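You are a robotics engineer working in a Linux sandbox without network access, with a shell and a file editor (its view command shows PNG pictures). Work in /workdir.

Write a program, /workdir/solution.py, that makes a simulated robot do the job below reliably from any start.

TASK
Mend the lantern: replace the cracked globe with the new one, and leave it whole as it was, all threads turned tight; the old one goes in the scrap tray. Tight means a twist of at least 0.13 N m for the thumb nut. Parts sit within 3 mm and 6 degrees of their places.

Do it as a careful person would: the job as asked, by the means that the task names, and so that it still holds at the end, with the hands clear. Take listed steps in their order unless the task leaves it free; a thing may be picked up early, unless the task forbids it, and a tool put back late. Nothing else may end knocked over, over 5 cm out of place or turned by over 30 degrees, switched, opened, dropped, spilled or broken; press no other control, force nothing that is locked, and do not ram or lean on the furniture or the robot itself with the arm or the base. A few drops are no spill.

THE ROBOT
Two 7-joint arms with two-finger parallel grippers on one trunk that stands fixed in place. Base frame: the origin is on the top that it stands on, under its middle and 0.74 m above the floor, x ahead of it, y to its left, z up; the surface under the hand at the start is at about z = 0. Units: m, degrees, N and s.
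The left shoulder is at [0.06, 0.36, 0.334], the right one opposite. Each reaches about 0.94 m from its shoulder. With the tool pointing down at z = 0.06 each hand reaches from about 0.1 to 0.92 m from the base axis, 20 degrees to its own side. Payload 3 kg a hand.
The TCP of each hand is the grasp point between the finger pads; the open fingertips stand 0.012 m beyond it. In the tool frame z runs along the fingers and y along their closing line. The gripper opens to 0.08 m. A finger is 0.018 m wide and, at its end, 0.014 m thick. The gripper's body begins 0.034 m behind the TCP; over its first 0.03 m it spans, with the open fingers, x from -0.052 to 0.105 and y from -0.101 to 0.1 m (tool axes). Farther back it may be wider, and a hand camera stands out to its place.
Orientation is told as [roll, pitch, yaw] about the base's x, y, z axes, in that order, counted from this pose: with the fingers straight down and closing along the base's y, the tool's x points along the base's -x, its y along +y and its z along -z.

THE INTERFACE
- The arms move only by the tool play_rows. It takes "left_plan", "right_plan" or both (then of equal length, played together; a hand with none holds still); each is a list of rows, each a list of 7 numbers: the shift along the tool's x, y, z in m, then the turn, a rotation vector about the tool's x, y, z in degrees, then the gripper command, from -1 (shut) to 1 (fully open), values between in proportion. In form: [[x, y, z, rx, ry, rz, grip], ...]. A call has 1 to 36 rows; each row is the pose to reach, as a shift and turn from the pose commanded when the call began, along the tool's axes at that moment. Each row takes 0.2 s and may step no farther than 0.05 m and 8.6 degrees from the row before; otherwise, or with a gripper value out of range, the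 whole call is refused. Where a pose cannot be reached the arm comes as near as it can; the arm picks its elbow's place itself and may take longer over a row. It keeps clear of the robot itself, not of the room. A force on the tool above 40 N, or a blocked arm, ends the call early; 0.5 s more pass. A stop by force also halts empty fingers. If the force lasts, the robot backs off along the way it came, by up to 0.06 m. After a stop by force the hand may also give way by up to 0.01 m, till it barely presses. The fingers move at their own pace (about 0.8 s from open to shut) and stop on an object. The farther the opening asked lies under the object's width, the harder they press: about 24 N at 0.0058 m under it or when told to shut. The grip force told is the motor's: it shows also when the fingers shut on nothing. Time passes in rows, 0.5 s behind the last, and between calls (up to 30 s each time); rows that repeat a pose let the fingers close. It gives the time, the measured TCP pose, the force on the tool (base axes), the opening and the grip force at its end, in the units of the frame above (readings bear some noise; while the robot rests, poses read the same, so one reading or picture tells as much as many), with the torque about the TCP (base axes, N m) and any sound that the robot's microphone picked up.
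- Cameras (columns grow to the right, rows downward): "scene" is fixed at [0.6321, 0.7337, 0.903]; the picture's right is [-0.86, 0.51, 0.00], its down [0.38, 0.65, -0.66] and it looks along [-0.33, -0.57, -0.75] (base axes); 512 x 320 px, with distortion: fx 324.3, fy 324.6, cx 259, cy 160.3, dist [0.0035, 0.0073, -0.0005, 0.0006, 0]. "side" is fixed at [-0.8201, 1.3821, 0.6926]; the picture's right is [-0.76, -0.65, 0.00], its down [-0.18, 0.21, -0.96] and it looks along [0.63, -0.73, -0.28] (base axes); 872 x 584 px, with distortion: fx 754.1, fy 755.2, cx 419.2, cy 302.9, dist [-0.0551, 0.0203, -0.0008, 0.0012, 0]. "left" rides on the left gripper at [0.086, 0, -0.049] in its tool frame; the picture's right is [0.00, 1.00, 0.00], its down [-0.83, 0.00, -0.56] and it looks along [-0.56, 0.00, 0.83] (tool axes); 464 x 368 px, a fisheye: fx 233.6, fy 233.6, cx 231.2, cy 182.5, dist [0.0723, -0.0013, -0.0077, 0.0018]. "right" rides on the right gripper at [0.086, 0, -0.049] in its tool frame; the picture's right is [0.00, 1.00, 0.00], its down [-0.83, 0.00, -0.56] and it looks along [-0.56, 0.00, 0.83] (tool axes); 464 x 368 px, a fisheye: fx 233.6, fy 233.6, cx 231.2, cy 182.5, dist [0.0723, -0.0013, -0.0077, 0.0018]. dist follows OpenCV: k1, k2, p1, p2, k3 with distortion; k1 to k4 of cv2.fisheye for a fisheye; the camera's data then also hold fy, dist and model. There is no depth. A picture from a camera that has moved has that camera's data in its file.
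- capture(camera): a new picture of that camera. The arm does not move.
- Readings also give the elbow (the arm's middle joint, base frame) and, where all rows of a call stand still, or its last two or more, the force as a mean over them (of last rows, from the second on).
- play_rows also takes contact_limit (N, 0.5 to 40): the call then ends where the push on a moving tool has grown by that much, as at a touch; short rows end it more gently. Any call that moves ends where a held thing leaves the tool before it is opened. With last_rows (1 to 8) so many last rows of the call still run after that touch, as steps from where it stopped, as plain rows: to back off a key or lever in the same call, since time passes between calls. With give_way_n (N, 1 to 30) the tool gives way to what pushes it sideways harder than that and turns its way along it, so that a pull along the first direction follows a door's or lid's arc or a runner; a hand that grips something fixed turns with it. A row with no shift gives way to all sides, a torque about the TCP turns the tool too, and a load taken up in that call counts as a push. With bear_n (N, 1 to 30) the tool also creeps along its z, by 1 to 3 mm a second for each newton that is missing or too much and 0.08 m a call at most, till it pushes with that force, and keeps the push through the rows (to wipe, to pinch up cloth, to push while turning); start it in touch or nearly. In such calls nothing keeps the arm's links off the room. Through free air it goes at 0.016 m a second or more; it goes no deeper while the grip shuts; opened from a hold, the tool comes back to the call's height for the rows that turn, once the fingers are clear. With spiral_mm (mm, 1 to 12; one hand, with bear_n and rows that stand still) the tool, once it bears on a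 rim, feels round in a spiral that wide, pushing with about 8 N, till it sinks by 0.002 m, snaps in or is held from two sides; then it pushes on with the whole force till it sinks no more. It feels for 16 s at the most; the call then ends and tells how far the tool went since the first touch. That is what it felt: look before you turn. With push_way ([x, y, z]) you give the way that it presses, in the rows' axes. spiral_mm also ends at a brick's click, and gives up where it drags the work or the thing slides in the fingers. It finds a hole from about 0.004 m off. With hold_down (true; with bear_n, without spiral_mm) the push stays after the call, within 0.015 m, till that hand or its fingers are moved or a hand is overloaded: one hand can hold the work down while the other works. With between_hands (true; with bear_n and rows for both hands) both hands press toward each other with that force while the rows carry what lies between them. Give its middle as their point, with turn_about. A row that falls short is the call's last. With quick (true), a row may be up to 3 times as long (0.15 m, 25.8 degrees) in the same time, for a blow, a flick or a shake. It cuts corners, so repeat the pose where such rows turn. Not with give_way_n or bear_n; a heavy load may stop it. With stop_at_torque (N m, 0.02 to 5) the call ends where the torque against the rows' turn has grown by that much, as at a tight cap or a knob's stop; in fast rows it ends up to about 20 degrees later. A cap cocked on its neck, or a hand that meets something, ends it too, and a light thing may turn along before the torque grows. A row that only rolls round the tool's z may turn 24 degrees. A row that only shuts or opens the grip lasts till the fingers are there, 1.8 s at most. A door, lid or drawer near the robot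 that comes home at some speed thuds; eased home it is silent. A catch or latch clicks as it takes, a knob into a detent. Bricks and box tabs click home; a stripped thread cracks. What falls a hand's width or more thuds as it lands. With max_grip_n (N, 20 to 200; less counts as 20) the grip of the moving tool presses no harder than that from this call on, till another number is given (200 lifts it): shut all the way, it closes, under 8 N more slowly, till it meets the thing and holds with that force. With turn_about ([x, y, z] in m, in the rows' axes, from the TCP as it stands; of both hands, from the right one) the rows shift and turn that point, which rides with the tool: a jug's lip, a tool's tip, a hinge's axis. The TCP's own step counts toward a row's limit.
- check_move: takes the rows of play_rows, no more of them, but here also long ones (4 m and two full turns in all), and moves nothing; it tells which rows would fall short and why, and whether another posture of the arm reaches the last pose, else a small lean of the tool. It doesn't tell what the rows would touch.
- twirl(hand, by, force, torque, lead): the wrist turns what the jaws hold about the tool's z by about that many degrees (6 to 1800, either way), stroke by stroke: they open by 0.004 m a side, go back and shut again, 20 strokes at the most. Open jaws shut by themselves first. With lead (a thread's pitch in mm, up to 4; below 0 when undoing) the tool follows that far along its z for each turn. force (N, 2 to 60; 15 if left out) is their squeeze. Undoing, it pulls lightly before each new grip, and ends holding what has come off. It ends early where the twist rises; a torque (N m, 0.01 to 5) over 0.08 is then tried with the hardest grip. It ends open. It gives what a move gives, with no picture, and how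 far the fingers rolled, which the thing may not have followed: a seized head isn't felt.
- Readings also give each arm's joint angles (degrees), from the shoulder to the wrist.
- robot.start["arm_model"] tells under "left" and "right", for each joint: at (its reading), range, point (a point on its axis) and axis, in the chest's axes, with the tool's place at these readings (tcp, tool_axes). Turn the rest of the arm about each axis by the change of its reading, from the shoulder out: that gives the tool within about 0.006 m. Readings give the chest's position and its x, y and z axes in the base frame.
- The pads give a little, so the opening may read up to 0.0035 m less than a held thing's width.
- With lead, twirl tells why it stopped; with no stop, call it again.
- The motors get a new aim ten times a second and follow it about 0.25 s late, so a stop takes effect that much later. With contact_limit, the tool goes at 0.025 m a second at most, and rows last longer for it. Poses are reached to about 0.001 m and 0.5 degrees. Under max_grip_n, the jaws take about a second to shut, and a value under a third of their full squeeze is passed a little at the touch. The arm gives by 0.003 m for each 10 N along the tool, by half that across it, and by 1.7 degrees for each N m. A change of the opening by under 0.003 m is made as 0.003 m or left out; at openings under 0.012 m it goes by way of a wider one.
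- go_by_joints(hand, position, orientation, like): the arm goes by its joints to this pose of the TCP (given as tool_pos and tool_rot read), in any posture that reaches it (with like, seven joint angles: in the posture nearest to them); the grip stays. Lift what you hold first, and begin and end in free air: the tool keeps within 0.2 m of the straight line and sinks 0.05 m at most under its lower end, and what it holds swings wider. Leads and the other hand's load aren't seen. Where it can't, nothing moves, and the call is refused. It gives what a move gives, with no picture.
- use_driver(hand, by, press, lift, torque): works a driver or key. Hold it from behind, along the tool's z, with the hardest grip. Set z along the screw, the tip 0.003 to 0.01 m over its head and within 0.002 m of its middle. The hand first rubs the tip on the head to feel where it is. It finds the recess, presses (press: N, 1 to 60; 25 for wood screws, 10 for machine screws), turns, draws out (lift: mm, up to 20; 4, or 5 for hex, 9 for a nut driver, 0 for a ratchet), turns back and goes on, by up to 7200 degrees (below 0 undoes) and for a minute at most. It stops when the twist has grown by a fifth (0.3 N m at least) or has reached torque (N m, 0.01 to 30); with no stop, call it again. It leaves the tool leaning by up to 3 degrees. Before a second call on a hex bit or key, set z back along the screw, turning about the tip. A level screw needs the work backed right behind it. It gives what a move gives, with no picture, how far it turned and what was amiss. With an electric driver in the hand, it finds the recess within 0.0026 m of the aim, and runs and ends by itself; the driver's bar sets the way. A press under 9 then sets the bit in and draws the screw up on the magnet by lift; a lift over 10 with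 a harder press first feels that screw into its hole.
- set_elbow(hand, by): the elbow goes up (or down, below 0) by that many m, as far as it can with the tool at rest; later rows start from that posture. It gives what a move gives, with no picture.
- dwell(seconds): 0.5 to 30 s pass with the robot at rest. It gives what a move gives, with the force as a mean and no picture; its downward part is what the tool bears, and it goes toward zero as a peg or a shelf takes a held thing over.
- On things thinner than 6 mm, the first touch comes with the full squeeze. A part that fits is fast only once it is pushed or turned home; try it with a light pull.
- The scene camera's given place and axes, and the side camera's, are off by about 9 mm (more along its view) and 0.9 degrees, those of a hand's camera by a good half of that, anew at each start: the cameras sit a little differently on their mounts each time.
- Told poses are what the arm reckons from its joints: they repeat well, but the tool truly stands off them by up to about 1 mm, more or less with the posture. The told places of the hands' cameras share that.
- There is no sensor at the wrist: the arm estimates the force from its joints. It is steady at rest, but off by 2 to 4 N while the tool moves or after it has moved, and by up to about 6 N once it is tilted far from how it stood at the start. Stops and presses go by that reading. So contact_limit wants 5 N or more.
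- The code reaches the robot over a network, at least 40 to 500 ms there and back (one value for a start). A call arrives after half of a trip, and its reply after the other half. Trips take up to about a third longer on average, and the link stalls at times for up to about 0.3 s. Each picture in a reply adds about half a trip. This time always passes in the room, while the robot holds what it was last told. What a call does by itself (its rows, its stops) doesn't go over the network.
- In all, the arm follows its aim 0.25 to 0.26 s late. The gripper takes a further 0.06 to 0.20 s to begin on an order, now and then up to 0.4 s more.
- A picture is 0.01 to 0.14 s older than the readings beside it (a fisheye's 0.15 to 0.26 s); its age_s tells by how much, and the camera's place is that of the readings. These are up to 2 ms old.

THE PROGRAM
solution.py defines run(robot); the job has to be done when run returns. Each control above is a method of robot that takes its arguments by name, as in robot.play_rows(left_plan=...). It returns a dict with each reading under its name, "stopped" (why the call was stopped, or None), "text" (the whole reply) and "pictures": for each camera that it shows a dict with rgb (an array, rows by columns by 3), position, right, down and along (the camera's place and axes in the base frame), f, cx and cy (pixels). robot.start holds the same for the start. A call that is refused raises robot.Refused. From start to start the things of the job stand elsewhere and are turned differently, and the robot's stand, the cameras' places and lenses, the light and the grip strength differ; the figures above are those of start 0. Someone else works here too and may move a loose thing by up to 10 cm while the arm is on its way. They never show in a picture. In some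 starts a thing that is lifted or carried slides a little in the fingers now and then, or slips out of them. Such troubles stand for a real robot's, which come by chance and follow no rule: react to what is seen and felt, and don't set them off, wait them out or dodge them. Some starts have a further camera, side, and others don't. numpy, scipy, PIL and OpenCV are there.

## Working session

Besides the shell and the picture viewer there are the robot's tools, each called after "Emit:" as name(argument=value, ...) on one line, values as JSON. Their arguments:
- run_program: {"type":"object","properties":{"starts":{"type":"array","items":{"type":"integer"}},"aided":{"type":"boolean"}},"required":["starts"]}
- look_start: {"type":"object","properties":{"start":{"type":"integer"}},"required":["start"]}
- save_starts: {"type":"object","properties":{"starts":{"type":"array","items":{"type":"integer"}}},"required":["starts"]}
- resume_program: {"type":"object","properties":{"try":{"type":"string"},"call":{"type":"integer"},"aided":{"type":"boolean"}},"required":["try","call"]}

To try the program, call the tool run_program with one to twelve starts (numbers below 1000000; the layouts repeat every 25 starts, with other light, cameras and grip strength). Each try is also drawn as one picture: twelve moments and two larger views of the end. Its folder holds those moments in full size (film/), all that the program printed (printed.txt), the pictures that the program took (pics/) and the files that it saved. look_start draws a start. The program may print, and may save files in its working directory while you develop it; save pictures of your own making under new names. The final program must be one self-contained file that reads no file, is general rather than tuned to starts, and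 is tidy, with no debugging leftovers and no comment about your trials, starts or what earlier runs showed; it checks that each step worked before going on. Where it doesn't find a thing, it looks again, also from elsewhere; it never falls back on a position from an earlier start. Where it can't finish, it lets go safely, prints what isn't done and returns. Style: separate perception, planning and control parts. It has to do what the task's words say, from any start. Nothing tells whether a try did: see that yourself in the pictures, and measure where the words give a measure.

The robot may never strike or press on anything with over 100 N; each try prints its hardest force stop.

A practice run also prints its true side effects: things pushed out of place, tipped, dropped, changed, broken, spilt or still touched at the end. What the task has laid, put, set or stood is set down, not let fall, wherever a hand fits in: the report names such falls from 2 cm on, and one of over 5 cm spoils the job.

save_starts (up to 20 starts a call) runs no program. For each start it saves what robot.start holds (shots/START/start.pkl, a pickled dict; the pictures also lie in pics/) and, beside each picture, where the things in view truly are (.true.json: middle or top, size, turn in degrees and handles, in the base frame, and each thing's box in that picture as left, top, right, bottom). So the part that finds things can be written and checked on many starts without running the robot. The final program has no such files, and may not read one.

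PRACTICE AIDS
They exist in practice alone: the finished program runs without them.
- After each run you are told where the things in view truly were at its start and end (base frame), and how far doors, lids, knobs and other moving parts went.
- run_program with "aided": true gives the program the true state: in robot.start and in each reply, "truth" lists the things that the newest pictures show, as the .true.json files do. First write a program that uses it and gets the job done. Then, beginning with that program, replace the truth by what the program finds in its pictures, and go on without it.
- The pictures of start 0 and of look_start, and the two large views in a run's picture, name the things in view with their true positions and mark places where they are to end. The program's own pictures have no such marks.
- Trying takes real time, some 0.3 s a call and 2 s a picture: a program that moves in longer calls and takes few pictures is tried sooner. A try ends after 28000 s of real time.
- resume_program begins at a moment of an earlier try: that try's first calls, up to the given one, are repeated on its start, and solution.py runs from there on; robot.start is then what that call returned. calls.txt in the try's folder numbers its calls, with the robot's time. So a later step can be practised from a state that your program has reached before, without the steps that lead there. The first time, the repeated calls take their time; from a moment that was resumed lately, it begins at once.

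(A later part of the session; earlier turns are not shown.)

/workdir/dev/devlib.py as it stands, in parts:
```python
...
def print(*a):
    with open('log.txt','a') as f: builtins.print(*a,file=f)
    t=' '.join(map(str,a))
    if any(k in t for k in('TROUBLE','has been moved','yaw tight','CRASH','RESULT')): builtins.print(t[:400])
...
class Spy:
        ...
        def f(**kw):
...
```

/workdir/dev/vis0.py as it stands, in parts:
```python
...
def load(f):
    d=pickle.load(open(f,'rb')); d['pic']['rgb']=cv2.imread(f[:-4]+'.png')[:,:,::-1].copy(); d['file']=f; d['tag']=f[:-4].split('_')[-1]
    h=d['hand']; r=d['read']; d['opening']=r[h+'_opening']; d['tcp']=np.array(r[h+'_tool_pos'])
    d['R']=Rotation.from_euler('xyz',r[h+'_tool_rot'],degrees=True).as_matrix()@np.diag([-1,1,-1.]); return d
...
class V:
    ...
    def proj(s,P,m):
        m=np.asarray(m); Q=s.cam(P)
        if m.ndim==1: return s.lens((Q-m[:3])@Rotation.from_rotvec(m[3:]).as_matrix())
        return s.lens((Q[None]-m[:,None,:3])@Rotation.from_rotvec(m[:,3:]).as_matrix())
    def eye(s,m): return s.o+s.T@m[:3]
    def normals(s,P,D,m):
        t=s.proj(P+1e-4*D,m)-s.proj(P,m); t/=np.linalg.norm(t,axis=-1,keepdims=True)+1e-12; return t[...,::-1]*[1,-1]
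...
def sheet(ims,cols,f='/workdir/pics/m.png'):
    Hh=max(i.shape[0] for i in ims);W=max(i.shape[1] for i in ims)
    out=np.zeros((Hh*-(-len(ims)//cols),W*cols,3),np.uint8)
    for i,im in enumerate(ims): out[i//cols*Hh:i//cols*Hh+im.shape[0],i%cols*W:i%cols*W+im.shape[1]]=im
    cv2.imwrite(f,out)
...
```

View /workdir/pics/m.png

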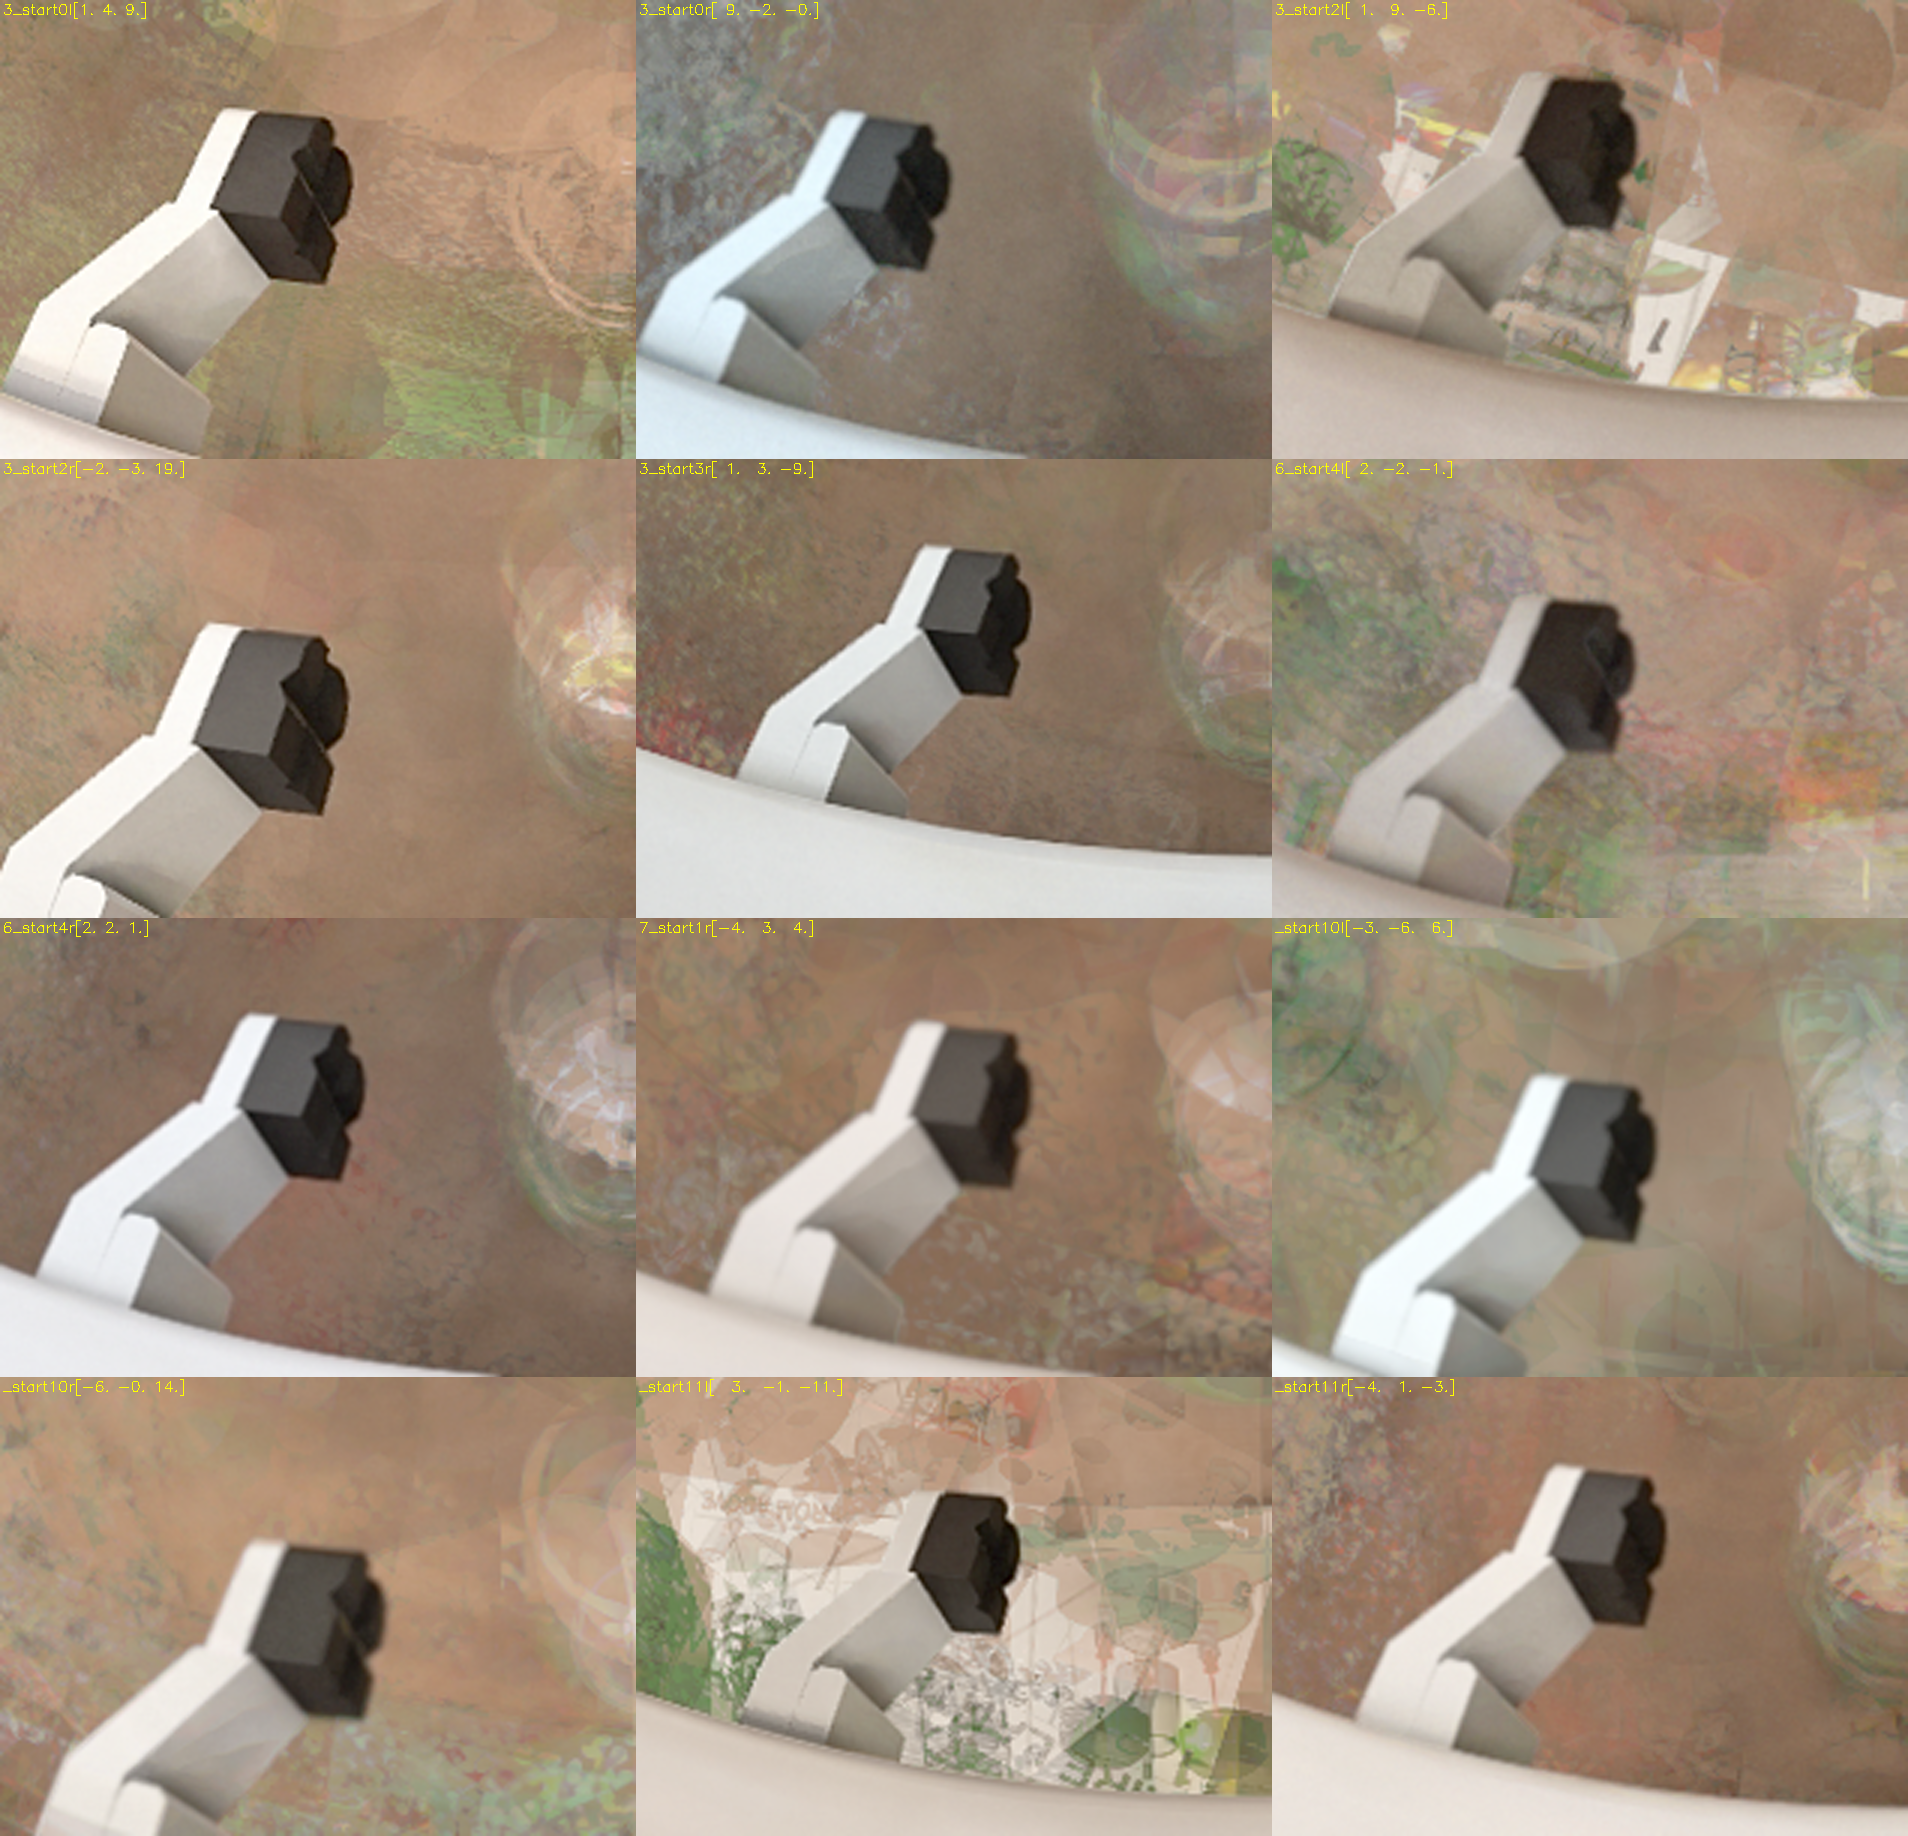

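```bash
cd /workdir/dev && cat > fing2.py <<'E'
from vis0 import *
F=pickle.load(open('fing.pkl','rb'))
def ray(v,u,m):
    x,y=(u[0]-v.p['cx'])/v.p['f'],(u[1]-v.p['cy'])/v.p['fy']; r=np.hypot(x,y); a=np.linspace(0,1.5,1000); a=np.interp(r,a*np.polyval([*v.p['dist'][::-1],1],a*a),a)
    return v.T@Rotation.from_rotvec(m[3:]).as_matrix()@np.array([x/r*np.sin(a),y/r*np.sin(a),np.cos(a)])
for k,o,pts in ((0,(0,0),dict(A=(222,110,1),B=(257,112,1),C=(328,118,1),D=(177,200,1),E=(213,207,1),K=(279,218,1),F=(270,279,-1),G=(327,283,-1),L=(337,237,-1),H=(40,301,1),I=(187,372,-1),J=(5,393,1),M=(128,335,1),N=(98,426,1))),
  (4,(636,459),dict(A=(922,546,1),B=(952,548,1),C=(1012,553,1),D=(886,623,1),E=(919,628,1),K=(976,634,1),F=(961,693,-1),G=(1010,696,-1),L=(1019,656,-1),H=(770,708,1),I=(893,770,-1),J=(738,775,1),M=(848,729,1),N=(826,802,1)))):
    pic,m,loc,run,h=F[k]; v=V(pic); e=v.eye(m)
    for n,(x,y,s) in pts.items():
        u=((x-o[0]+.5)/3-.5+20,(y-o[1]+.5)/3-.5+215); d=ray(v,u,m); print(n,((e+d*(s*.009-e[0])/d[0])*1000).round(1))
E
python3 fing2.py; python3 - <<'E'
import sys; sys.path.insert(0,'/workdir/dev')
from vis0 import *
F=pickle.load(open('/workdir/dev/fing.pkl','rb'))
sheet([p['rgb'][200:,:,::-1] for p,*_ in F],4)
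E
```

```text
A [  9.  -53.6   8.9]
B [  9.  -48.2   9.1]
C [  9.  -37.7   8.9]
D [  9.  -53.7  -5.6]
E [  9.  -48.3  -5.8]
K [  9.  -39.2  -6.2]
F [ -9.  -48.   -5.8]
G [ -9.  -39.6  -5.3]
L [ -9.  -40.1   1.8]
H [  9.  -66.2 -22.3]
I [ -9.  -55.5 -20.9]
J [  9.  -65.2 -33.9]
M [  9.  -52.3 -23.4]
N [  9.  -51.7 -33.8]
A [  9.  -54.7   9.4]
B [  9.  -49.4   9.4]
C [  9.  -39.2   9.2]
D [  9.  -54.8  -5.7]
E [  9.  -49.2  -5.9]
K [  9.  -40.4  -5.9]
F [ -9.  -48.8  -5.6]
G [ -9.  -40.5  -5.2]
L [ -9.  -40.9   2.3]
H [  9.  -66.8 -22.1]
I [ -9.  -55.7 -20.3]
J [  9.  -66.9 -32.6]
M [  9.  -53.6 -22.9]
N [  9.  -52.7 -33.1]
```

View /workdir/pics/m.png

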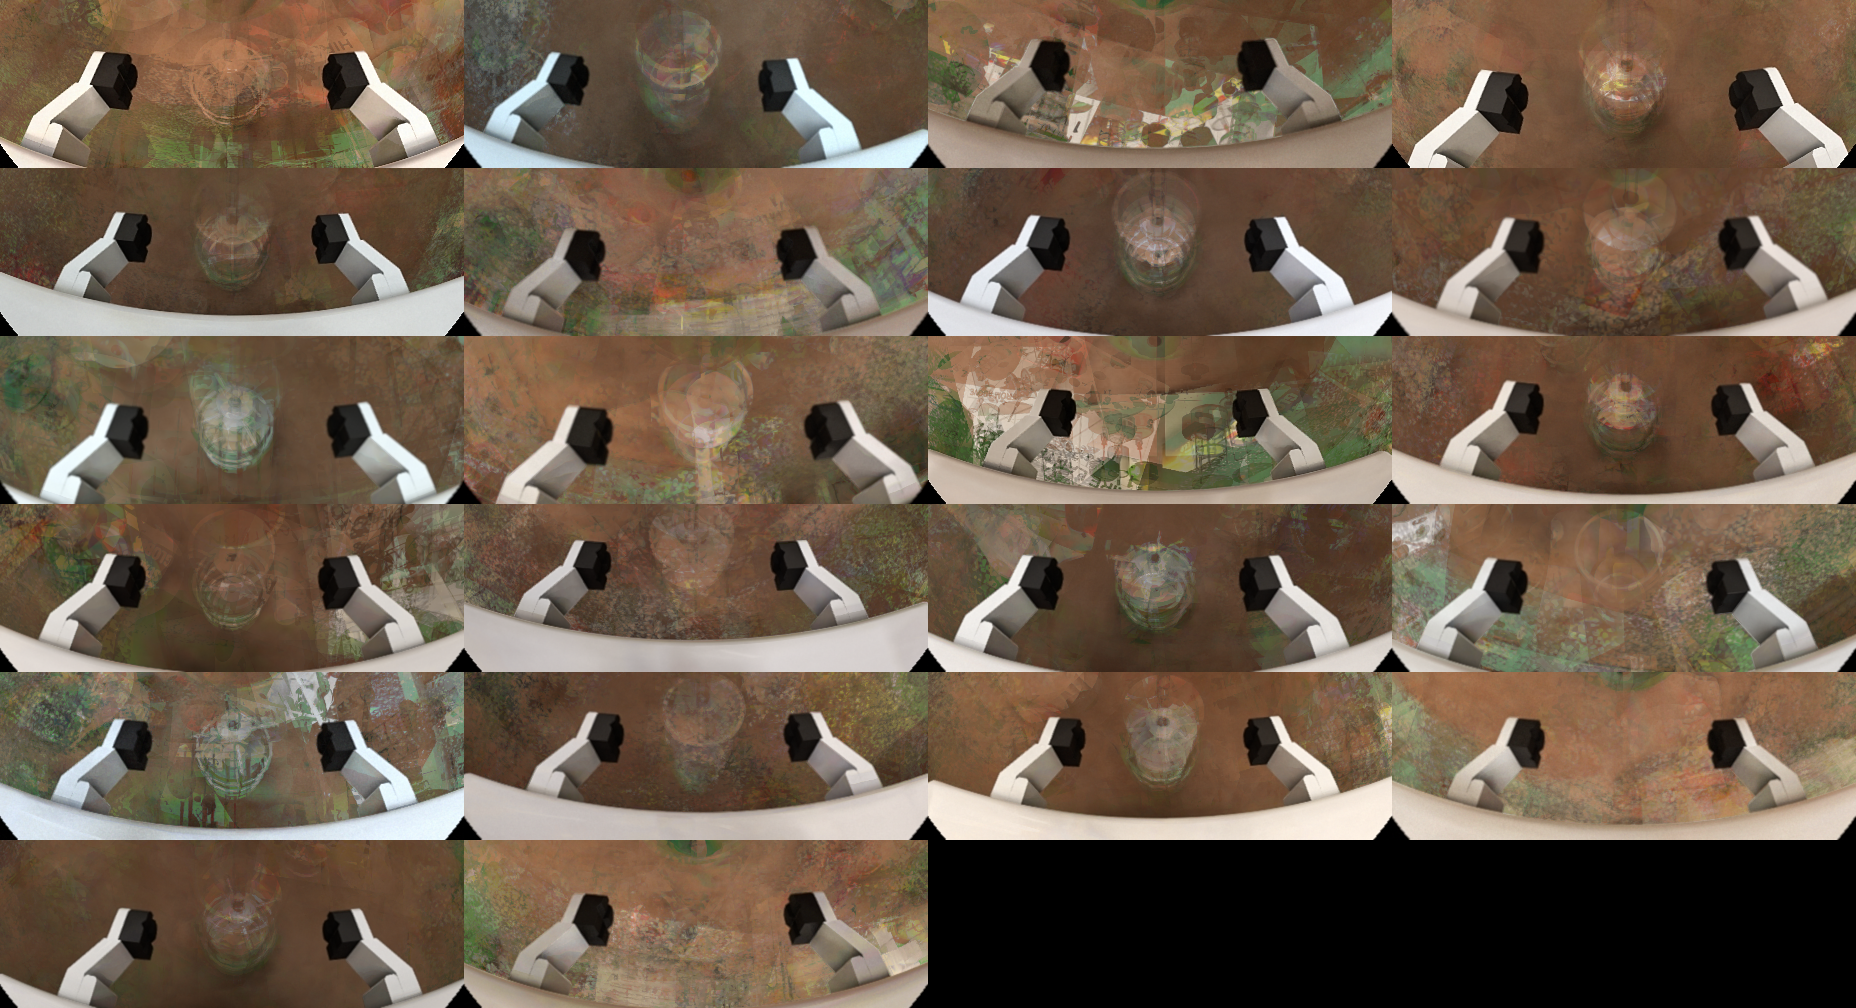

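```bash
cd /workdir/dev && cat > fing3.py <<'E'
from vis0 import *
from scipy.optimize import least_squares
from scipy import ndimage
F=pickle.load(open('fing.pkl','rb'))
# vertices in mm (x, |y|, z)
V0=dict(A=(9,54,9.2),B=(9,48.8,9.2),C=(9,39.5,9.1),D=(9,54.2,-5.6),E=(9,48.8,-5.8),F=(-9,48.4,-5.7),G=(-9,40,-5.3),H=(9,66.5,-22.2),I=(-9,55.6,-20.6),J=(9,66,-31),P=(26,0,-34),Q=(26,35,-34),R=(26,70,-34))
EDG=[('B','E',1),('E','F',1),('B','C',-1),('F','G',1),('A','D',-1),('D','H',-1),('H','J',-1),('F','I',1),('P','Q',-1),('Q','R',-1)]
def pts(Vt):
    P,D,S,K=[],[],[],[]
    for k,(a,b,s) in enumerate(EDG):
        a,b=np.array(Vt[a])/1e3,np.array(Vt[b])/1e3
        for side in(-1,1):
            for t in np.linspace(.2,.8,6): P.append((a+t*(b-a))*[1,side,1]); D.append((b-a)*[1,side,1]/np.linalg.norm(b-a)); S.append(s*side); K.append(k)
    return map(np.array,(P,D,S,K))
def prof(g,U,N,R):
    t=np.arange(-R,R+.01,.25); X=U[:,None]+t[None,:,None]*N[:,None]
    p=ndimage.map_coordinates(g,[X[...,1],X[...,0]],order=1,mode='nearest'); return t,np.gradient(p,axis=1)*4
if __name__=='__main__':
  P,D,S,K=pts(V0); ims=[]
  for pic,m,loc,run,h in F[:8]:
    v=V(pic); U=v.proj(P,m); N=v.normals(P,D,m)*S[:,None]
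    g=cv2.GaussianBlur(np.sqrt(pic['rgb'][...,2].astype(np.float32)),(0,0),1)
    t,p=prof(g,U,N,2); print([round(p[K==k].mean(),2) for k in range(len(EDG))])
    im=cv2.resize(pic['rgb'][200:,:,::-1],None,fx=2,fy=2)
    for u in U: cv2.circle(im,(int(u[0]*2+.5),int((u[1]-200)*2+.5)),1,(0,255,255),-1)
    ims.append(im)
  sheet(ims,2)
E
python3 fing3.py
```

```text
[np.float32(2.13), np.float32(1.69), np.float32(0.64), np.float32(0.7), np.float32(1.62), np.float32(1.53), np.float32(1.49), np.float32(0.47), np.float32(-0.01), np.float32(-0.13)]
[np.float32(0.86), np.float32(0.75), np.float32(-0.09), np.float32(0.1), np.float32(0.83), np.float32(0.2), np.float32(0.77), np.float32(0.46), np.float32(-0.0), np.float32(-0.19)]
[np.float32(0.93), np.float32(0.2), np.float32(0.05), np.float32(0.17), np.float32(0.43), np.float32(0.02), np.float32(0.27), np.float32(0.04), np.float32(0.17), np.float32(0.18)]
[np.float32(0.65), np.float32(0.52), np.float32(-0.06), np.float32(-0.0), np.float32(0.81), np.float32(0.04), np.float32(1.03), np.float32(0.32), np.float32(0.0), np.float32(-0.0)]
[np.float32(1.47), np.float32(1.69), np.float32(0.38), np.float32(0.8), np.float32(1.59), np.float32(1.49), np.float32(1.46), np.float32(0.62), np.float32(-0.04), np.float32(0.01)]
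[np.float32(1.28), np.float32(0.77), np.float32(0.96), np.float32(0.44), np.float32(0.45), np.float32(0.78), np.float32(0.27), np.float32(0.4), np.float32(0.02), np.float32(-0.05)]
[np.float32(0.93), np.float32(1.03), np.float32(0.04), np.float32(0.72), np.float32(0.94), np.float32(0.59), np.float32(0.77), np.float32(0.38), np.float32(-0.01), np.float32(-0.02)]
[np.float32(1.58), np.float32(0.24), np.float32(0.1), np.float32(0.07), np.float32(1.32), np.float32(0.94), np.float32(1.16), np.float32(0.61), np.float32(-0.02), np.float32(-0.09)]
```

View /workdir/pics/m.png

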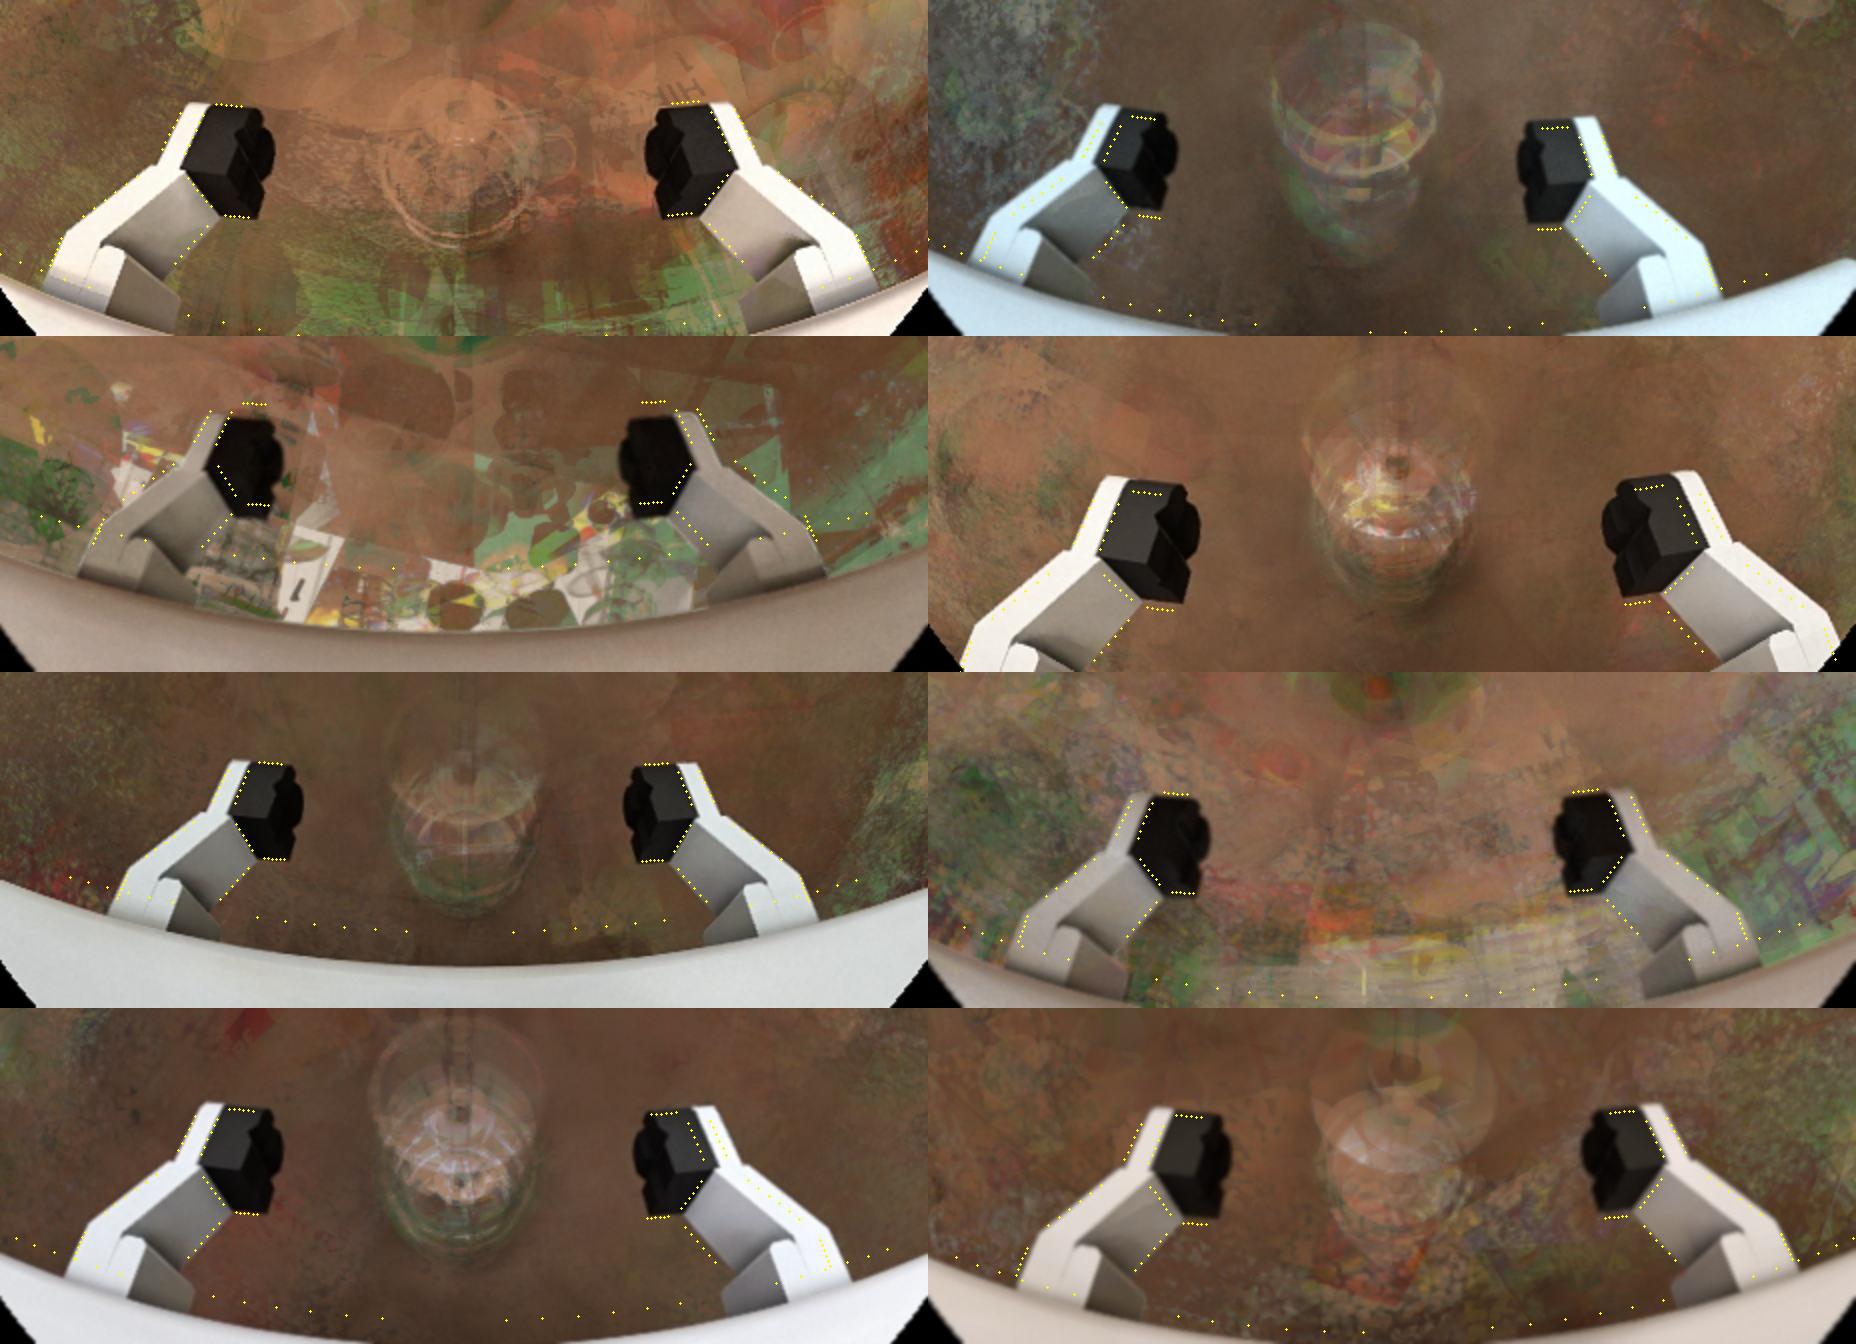

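```bash
cd /workdir/dev && cat > fing4.py <<'E'
from fing3 import *
V0.update(P=(21.5,0,-34),Q=(21.5,35,-34),R=(21.5,70,-34))
EDG[8]=('P','Q',1);EDG[9]=('Q','R',1)
P,D,S,K=pts(V0)
def gray(pic,b): return cv2.GaussianBlur(np.log(pic['rgb'][...,2].astype(np.float32)+25),(0,0),b)
views=[V(f[0]) for f in F]; M0=np.array([f[1] for f in F]); M=M0.copy()
# first: fingers only by CEM
for i,v in enumerate(views):
    m=M[i]; k=K<8
    for b,sig in((3,.002),(1.2,.0006)):
        g=gray(v.p,b); gx,gy=cv2.Sobel(g,-1,1,0,ksize=1)*b,cv2.Sobel(g,-1,0,1,ksize=1)*b
        N=v.normals(P[k],D[k],m)*S[k,None]
        def sc(X):
            U=v.proj(P[k],np.c_[X,np.tile(m[3:],(len(X),1))]).astype(np.float32); return (cv2.remap(gx,U,None,1)*N[:,0]+cv2.remap(gy,U,None,1)*N[:,1]).mean(1)
        m[:3],s=cem(sc,m[:3],[sig]*3,10,150)
names=list(V0); X0=np.array([V0[n] for n in names],float); X=X0.copy()
for it,R in enumerate((12,5,3,2)):
    P,D,S,K=pts(dict(zip(names,X))); obs=[]
    for v,m in zip(views,M):
        U=v.proj(P,m); N=v.normals(P,D,m)*S[:,None]; g=gray(v.p,1)
        t,p=prof(g,U,N,R); p=np.where((K[:,None]<8)&(abs(t)>3),-9,p)
        # smooth along the edge
        p=ndimage.uniform_filter1d(p.reshape(-1,6,len(t)),3,axis=1,mode='nearest').reshape(p.shape)
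        j=p.argmax(1); ok=(p.max(1)>.06)&(j>0)&(j<len(t)-1)&(U[:,1]<362)&(U[:,0]>12)&(U[:,0]<452)
        obs.append((U+t[j,None]*N,N,ok))
    def res(z):
        X=z[:X0.size].reshape(-1,3); M=z[X0.size:].reshape(-1,6)*1e-3; P,*_=pts(dict(zip(names,X)))
        r=[((v.proj(P,m)-U)*N).sum(1)[ok]/.5 for v,m,(U,N,ok) in zip(views,M,obs)]
        return np.concatenate(r+[((M-M0)/([.0012]*3+[.003]*3)).ravel(),((X-X0)/np.where(np.arange(len(X))[:,None]<10,[.3,1,1],[4,1,4])).ravel()])
    z=least_squares(res,np.r_[X.ravel(),M.ravel()*1e3],loss='soft_l1',max_nfev=12).x
    X=z[:X0.size].reshape(-1,3); M=z[X0.size:].reshape(-1,6)*1e-3; r=res(z); print(R,np.median(abs(r))*.5,flush=True)
for n,x in zip(names,X): print(n,x.round(1))
d=M-M0; print((d[:,:3]*1000).round(1).T, np.degrees(d[:,3:]).round(2).T)
pickle.dump((dict(zip(names,X)),M),open('fingfit.pkl','wb'))
P,D,S,K=pts(dict(zip(names,X))); ims=[]
for (pic,*_),m in list(zip(F,M))[:10]:
    v=V(pic); U=v.proj(P,m)
    im=cv2.resize(pic['rgb'][200:,:,::-1],None,fx=2,fy=2)
    for u in U: cv2.circle(im,(int(u[0]*2+1),int((u[1]-200)*2+1)),1,(0,255,255),-1)
    ims.append(im)
sheet(ims,2)
E
time python3 fing4.py
```

```text
12 0.19461269314898258
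5 0.1698796095570564
3 0.19303237321858768
2 0.21186284750653134
A [ 8.9 55.1  9.2]
B [ 8.2 50.  10.1]
C [ 7.  40.  10.8]
D [ 9.  55.  -4.2]
E [10.4 48.7 -5.9]
F [-8.8 48.1 -6.1]
G [-8.9 40.  -5.2]
H [ 10.6  65.9 -23. ]
I [ -9.4  55.6 -20.5]
J [  9.9  66.6 -31.2]
P [ 22.7   0.1 -29.4]
Q [ 12.8  34.2 -33.5]
R [ 18.9  70.  -34.8]
[[-0.5  1.2  0.4 -0.6  0.2  0.1 -1.2 -0.4  0.   0.2 -0.3  0.4 -1.7 -0.4
  -1.5  0.3 -1.2  0.7 -0.9  0.4 -0.5 -0.3]
 [-1.6  1.9 -1.6  0.9 -0.5  0.   0.9  0.2  2.2 -1.2 -1.7  1.1  2.4  0.4
   0.2  0.5 -1.6  1.   1.2  0.3  1.  -0.1]
 [-0.3 -0.8  1.  -0.7 -0.   0.8  0.3 -2.9 -1.2 -1.5  0.3  0.1  0.5  2.6
   0.5  0.7 -0.6 -1.6 -0.4  0.5  1.7  0.2]] [[-0.53  0.19  0.76 -0.41 -0.17  0.32  0.01  0.03  0.4  -0.02 -0.13  0.03
  -0.    0.05  0.05  0.04 -0.23 -0.03 -0.08  0.01 -0.13  0.11]
 [-0.01 -0.04  0.29 -0.09 -0.05 -0.01  0.01 -0.06  0.05 -0.11  0.01 -0.08
  -0.02  0.03  0.05  0.02 -0.11 -0.03 -0.13 -0.11 -0.04 -0.1 ]
 [-0.35 -0.01 -0.02 -0.03 -0.13 -0.02  0.07  0.01  0.12  0.15  0.06 -0.03
   0.03  0.07  0.05  0.05 -0.09 -0.19  0.01 -0.05  0.02  0.1 ]]
real	0m12.190s
user	0m15.591s
sys	0m0.152s
```

View /workdir/pics/m.png

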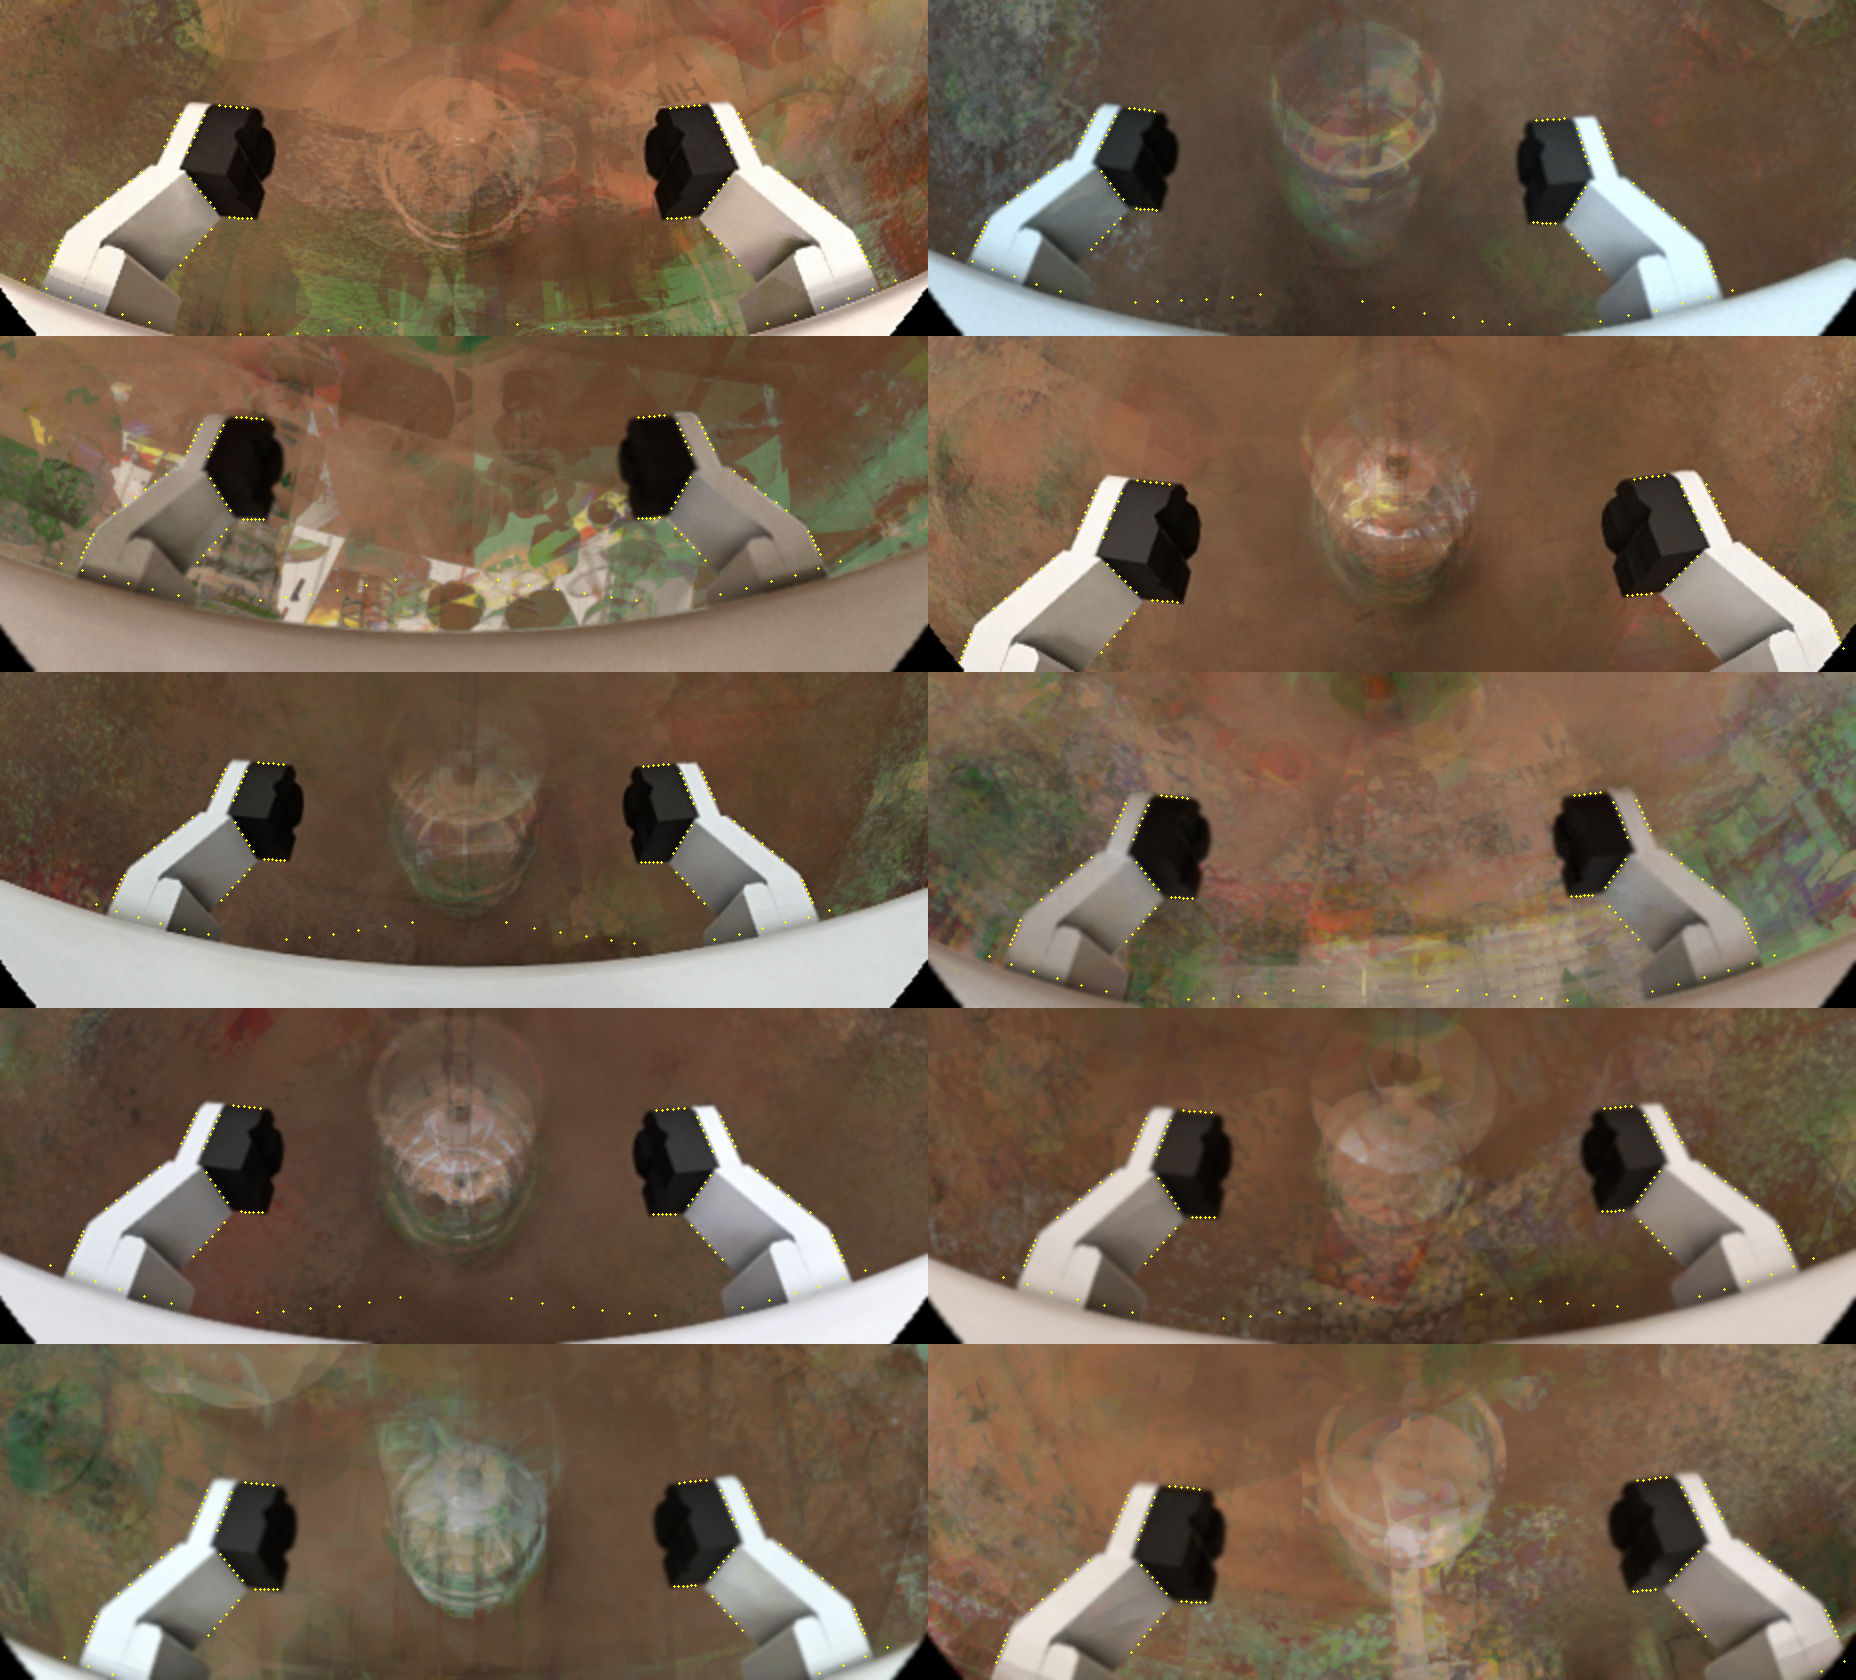

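```bash
cd /workdir/dev && cat > fing5.py <<'E'
from fing3 import *
from fing2 import ray
Vt,M=pickle.load(open('fingfit.pkl','rb'))
L=[]
for (pic,*_),m in zip(F,M):
    v=V(pic); e=v.eye(m); g=cv2.GaussianBlur(np.log(pic['rgb'][...,2].astype(np.float32)+25),(0,0),1.)
    for c in list(range(130,340,15))+[25,32,430,437]:
        p=np.gradient(g[:,c-3:c+4].mean(1)); j=300+p[300:366].argmax()
        if g[j+3:,c].std()<.15 and p[j]>.12 and j<364:
            d=ray(v,(c,j),m); y=(e+d*(.02-e[0])/d[0])[1]; L.append((e[0],e[2],d[0],d[2],y))
L=np.array(L); print(len(L))
for lo,hi in((0,.012),(.012,.024),(.024,.05),(.05,.1)):
    k=L[(abs(L[:,4])>=lo)&(abs(L[:,4])<hi)]; n=np.c_[k[:,3],-k[:,2]]; n/=np.linalg.norm(n,axis=1)[:,None]
    r=least_squares(lambda x:((x-k[:,:2]*1e3)*n).sum(1),[20,-34],loss='cauchy',f_scale=.3); print(lo,len(k),r.x.round(1),np.median(abs(r.fun)).round(2))
E
python3 fing5.py | tail -5
```

```text
171
0 40 [ 14.  -34.8] 0.1
0.012 41 [ 15.1 -35.1] 0.1
0.024 32 [ 14.7 -35. ] 0.12
0.05 58 [ 14.2 -34.9] 0.11
numpy/_core/_methods.py:222: RuntimeWarning: Degrees of freedom <= 0 for slice
  ret = _var(a, axis=axis, dtype=dtype, out=out, ddof=ddof,
numpy/_core/_methods.py:180: RuntimeWarning: invalid value encountered in divide
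  arrmean = um.true_divide(arrmean, div, out=arrmean,
numpy/_core/_methods.py:214: RuntimeWarning: invalid value encountered in divide
  ret = ret.dtype.type(ret / rcount)
```

```bash
cd /workdir/dev && sed -i 's/V0.update(P=(21.5,0,-34),Q=(21.5,35,-34),R=(21.5,70,-34))/V0.update(P=(14.6,0,-35),Q=(14.6,35,-35),R=(14.4,80,-35))/; s/\[4,1,4\]/[.5,.1,.5]/; s/(12,5,3,2)/(4,3,2,2)/; s/\[.3,1,1\]/[.15,1,1]/' fing4.py && python3 fing4.py
```

```text
4 0.17085233514826342
3 0.19938986420043486
2 0.21458036891029397
2 0.2208627376843515
A [ 8.9 54.9  9.2]
B [ 8.3 49.8  9.8]
C [ 7.5 40.1 10.2]
D [ 9.  54.9 -4.3]
E [ 9.8 49.  -5.8]
F [-8.9 48.1 -6.2]
G [-9.  40.  -5.4]
H [  9.8  66.6 -22.8]
I [ -9.1  55.3 -20.7]
J [  9.2  67.1 -31.4]
P [ 14.5   0.  -36.4]
Q [ 15.  35. -34.]
R [ 14.7  80.  -34. ]
[[-0.5  1.1  0.4 -0.6  0.2 -0.  -1.2 -0.4  0.1  0.3 -0.3  0.5 -1.7 -0.5
  -1.6  0.3 -1.2  0.7 -0.9  0.5 -0.4 -0.3]
 [-1.3  2.  -1.2  1.1 -0.4  0.1  1.2  0.5  2.3 -1.  -1.9  1.3  2.6  0.6
   0.4  0.7 -1.4  1.2  1.4  0.4  0.9  0.2]
 [-0.3 -0.8  1.  -0.7 -0.   0.9  0.3 -2.9 -1.1 -1.5  0.5  0.1  0.5  2.5
   0.5  0.7 -0.6 -1.6 -0.4  0.5  1.9  0.2]] [[-0.45  0.16  0.85 -0.34 -0.2   0.22  0.05  0.05  0.31  0.01 -0.33  0.05
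   0.05  0.1   0.05  0.02 -0.23  0.01 -0.08 -0.01 -0.32  0.15]
 [-0.03 -0.    0.32 -0.09 -0.07  0.05 -0.01 -0.06  0.03 -0.15 -0.05 -0.12
  -0.05  0.05  0.08  0.01 -0.14 -0.03 -0.11 -0.13 -0.07 -0.11]
 [-0.35 -0.04 -0.02 -0.03 -0.14 -0.03  0.07  0.02  0.13  0.17  0.05 -0.04
   0.03  0.06  0.02  0.05 -0.08 -0.2   0.02 -0.05  0.04  0.1 ]]
```

```bash
cd /workdir/dev && sed -i "s/^EDG\[8\].*//" fing4.py && python3 fing4.py
```

```text
4 0.17202526838124194
3 0.20407949337487635
2 0.22203591393347788
2 0.2285594988001487
A [ 8.9 55.   9.2]
B [ 8.5 49.8  9.8]
C [ 7.7 40.2 10.2]
D [ 9.  55.  -4.1]
E [ 9.9 48.9 -5.7]
F [-8.9 48.1 -6. ]
G [-9.  40.  -5.2]
H [  9.8  66.6 -22.7]
I [ -9.1  55.4 -20.6]
J [  9.2  67.1 -31.4]
P [ 14.3   0.  -34.8]
Q [ 14.4  35.  -35. ]
R [ 14.4  80.  -35. ]
[[-0.5  1.   1.  -0.6  0.4 -0.1 -1.1 -0.4  0.1  0.3 -0.2  0.5 -2.  -0.5
  -1.5  0.1 -1.8  0.7 -0.8  0.5 -0.3 -0.2]
 [-1.   1.9 -1.9  1.  -0.4 -0.1  1.1  0.2  2.1 -1.1 -2.1  1.1  2.7  0.5
   0.2  0.6 -1.5  1.   1.2  0.3  0.8  0.2]
 [-0.6 -0.7  1.4 -0.7 -0.   0.9  0.2 -2.7 -0.9 -1.5  0.6  0.2  0.4  2.5
   0.5  0.8 -0.5 -1.5 -0.4  0.5  1.9  0.2]] [[-0.17  0.14  0.51 -0.33 -0.12  0.22  0.12 -0.04  0.22  0.01 -0.34 -0.04
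   0.16  0.1   0.07  0.03 -0.21 -0.02 -0.1  -0.01 -0.28  0.22]
 [-0.03  0.04  0.   -0.09 -0.14  0.09 -0.02 -0.09  0.01 -0.15 -0.09 -0.13
   0.09  0.04  0.06  0.08  0.16 -0.03 -0.14 -0.13 -0.12 -0.16]
 [-0.35 -0.06  0.01 -0.02 -0.12 -0.04  0.08  0.03  0.13  0.17  0.05 -0.01
  -0.02  0.06  0.03  0.03 -0.15 -0.19  0.03 -0.04  0.05  0.13]]
```

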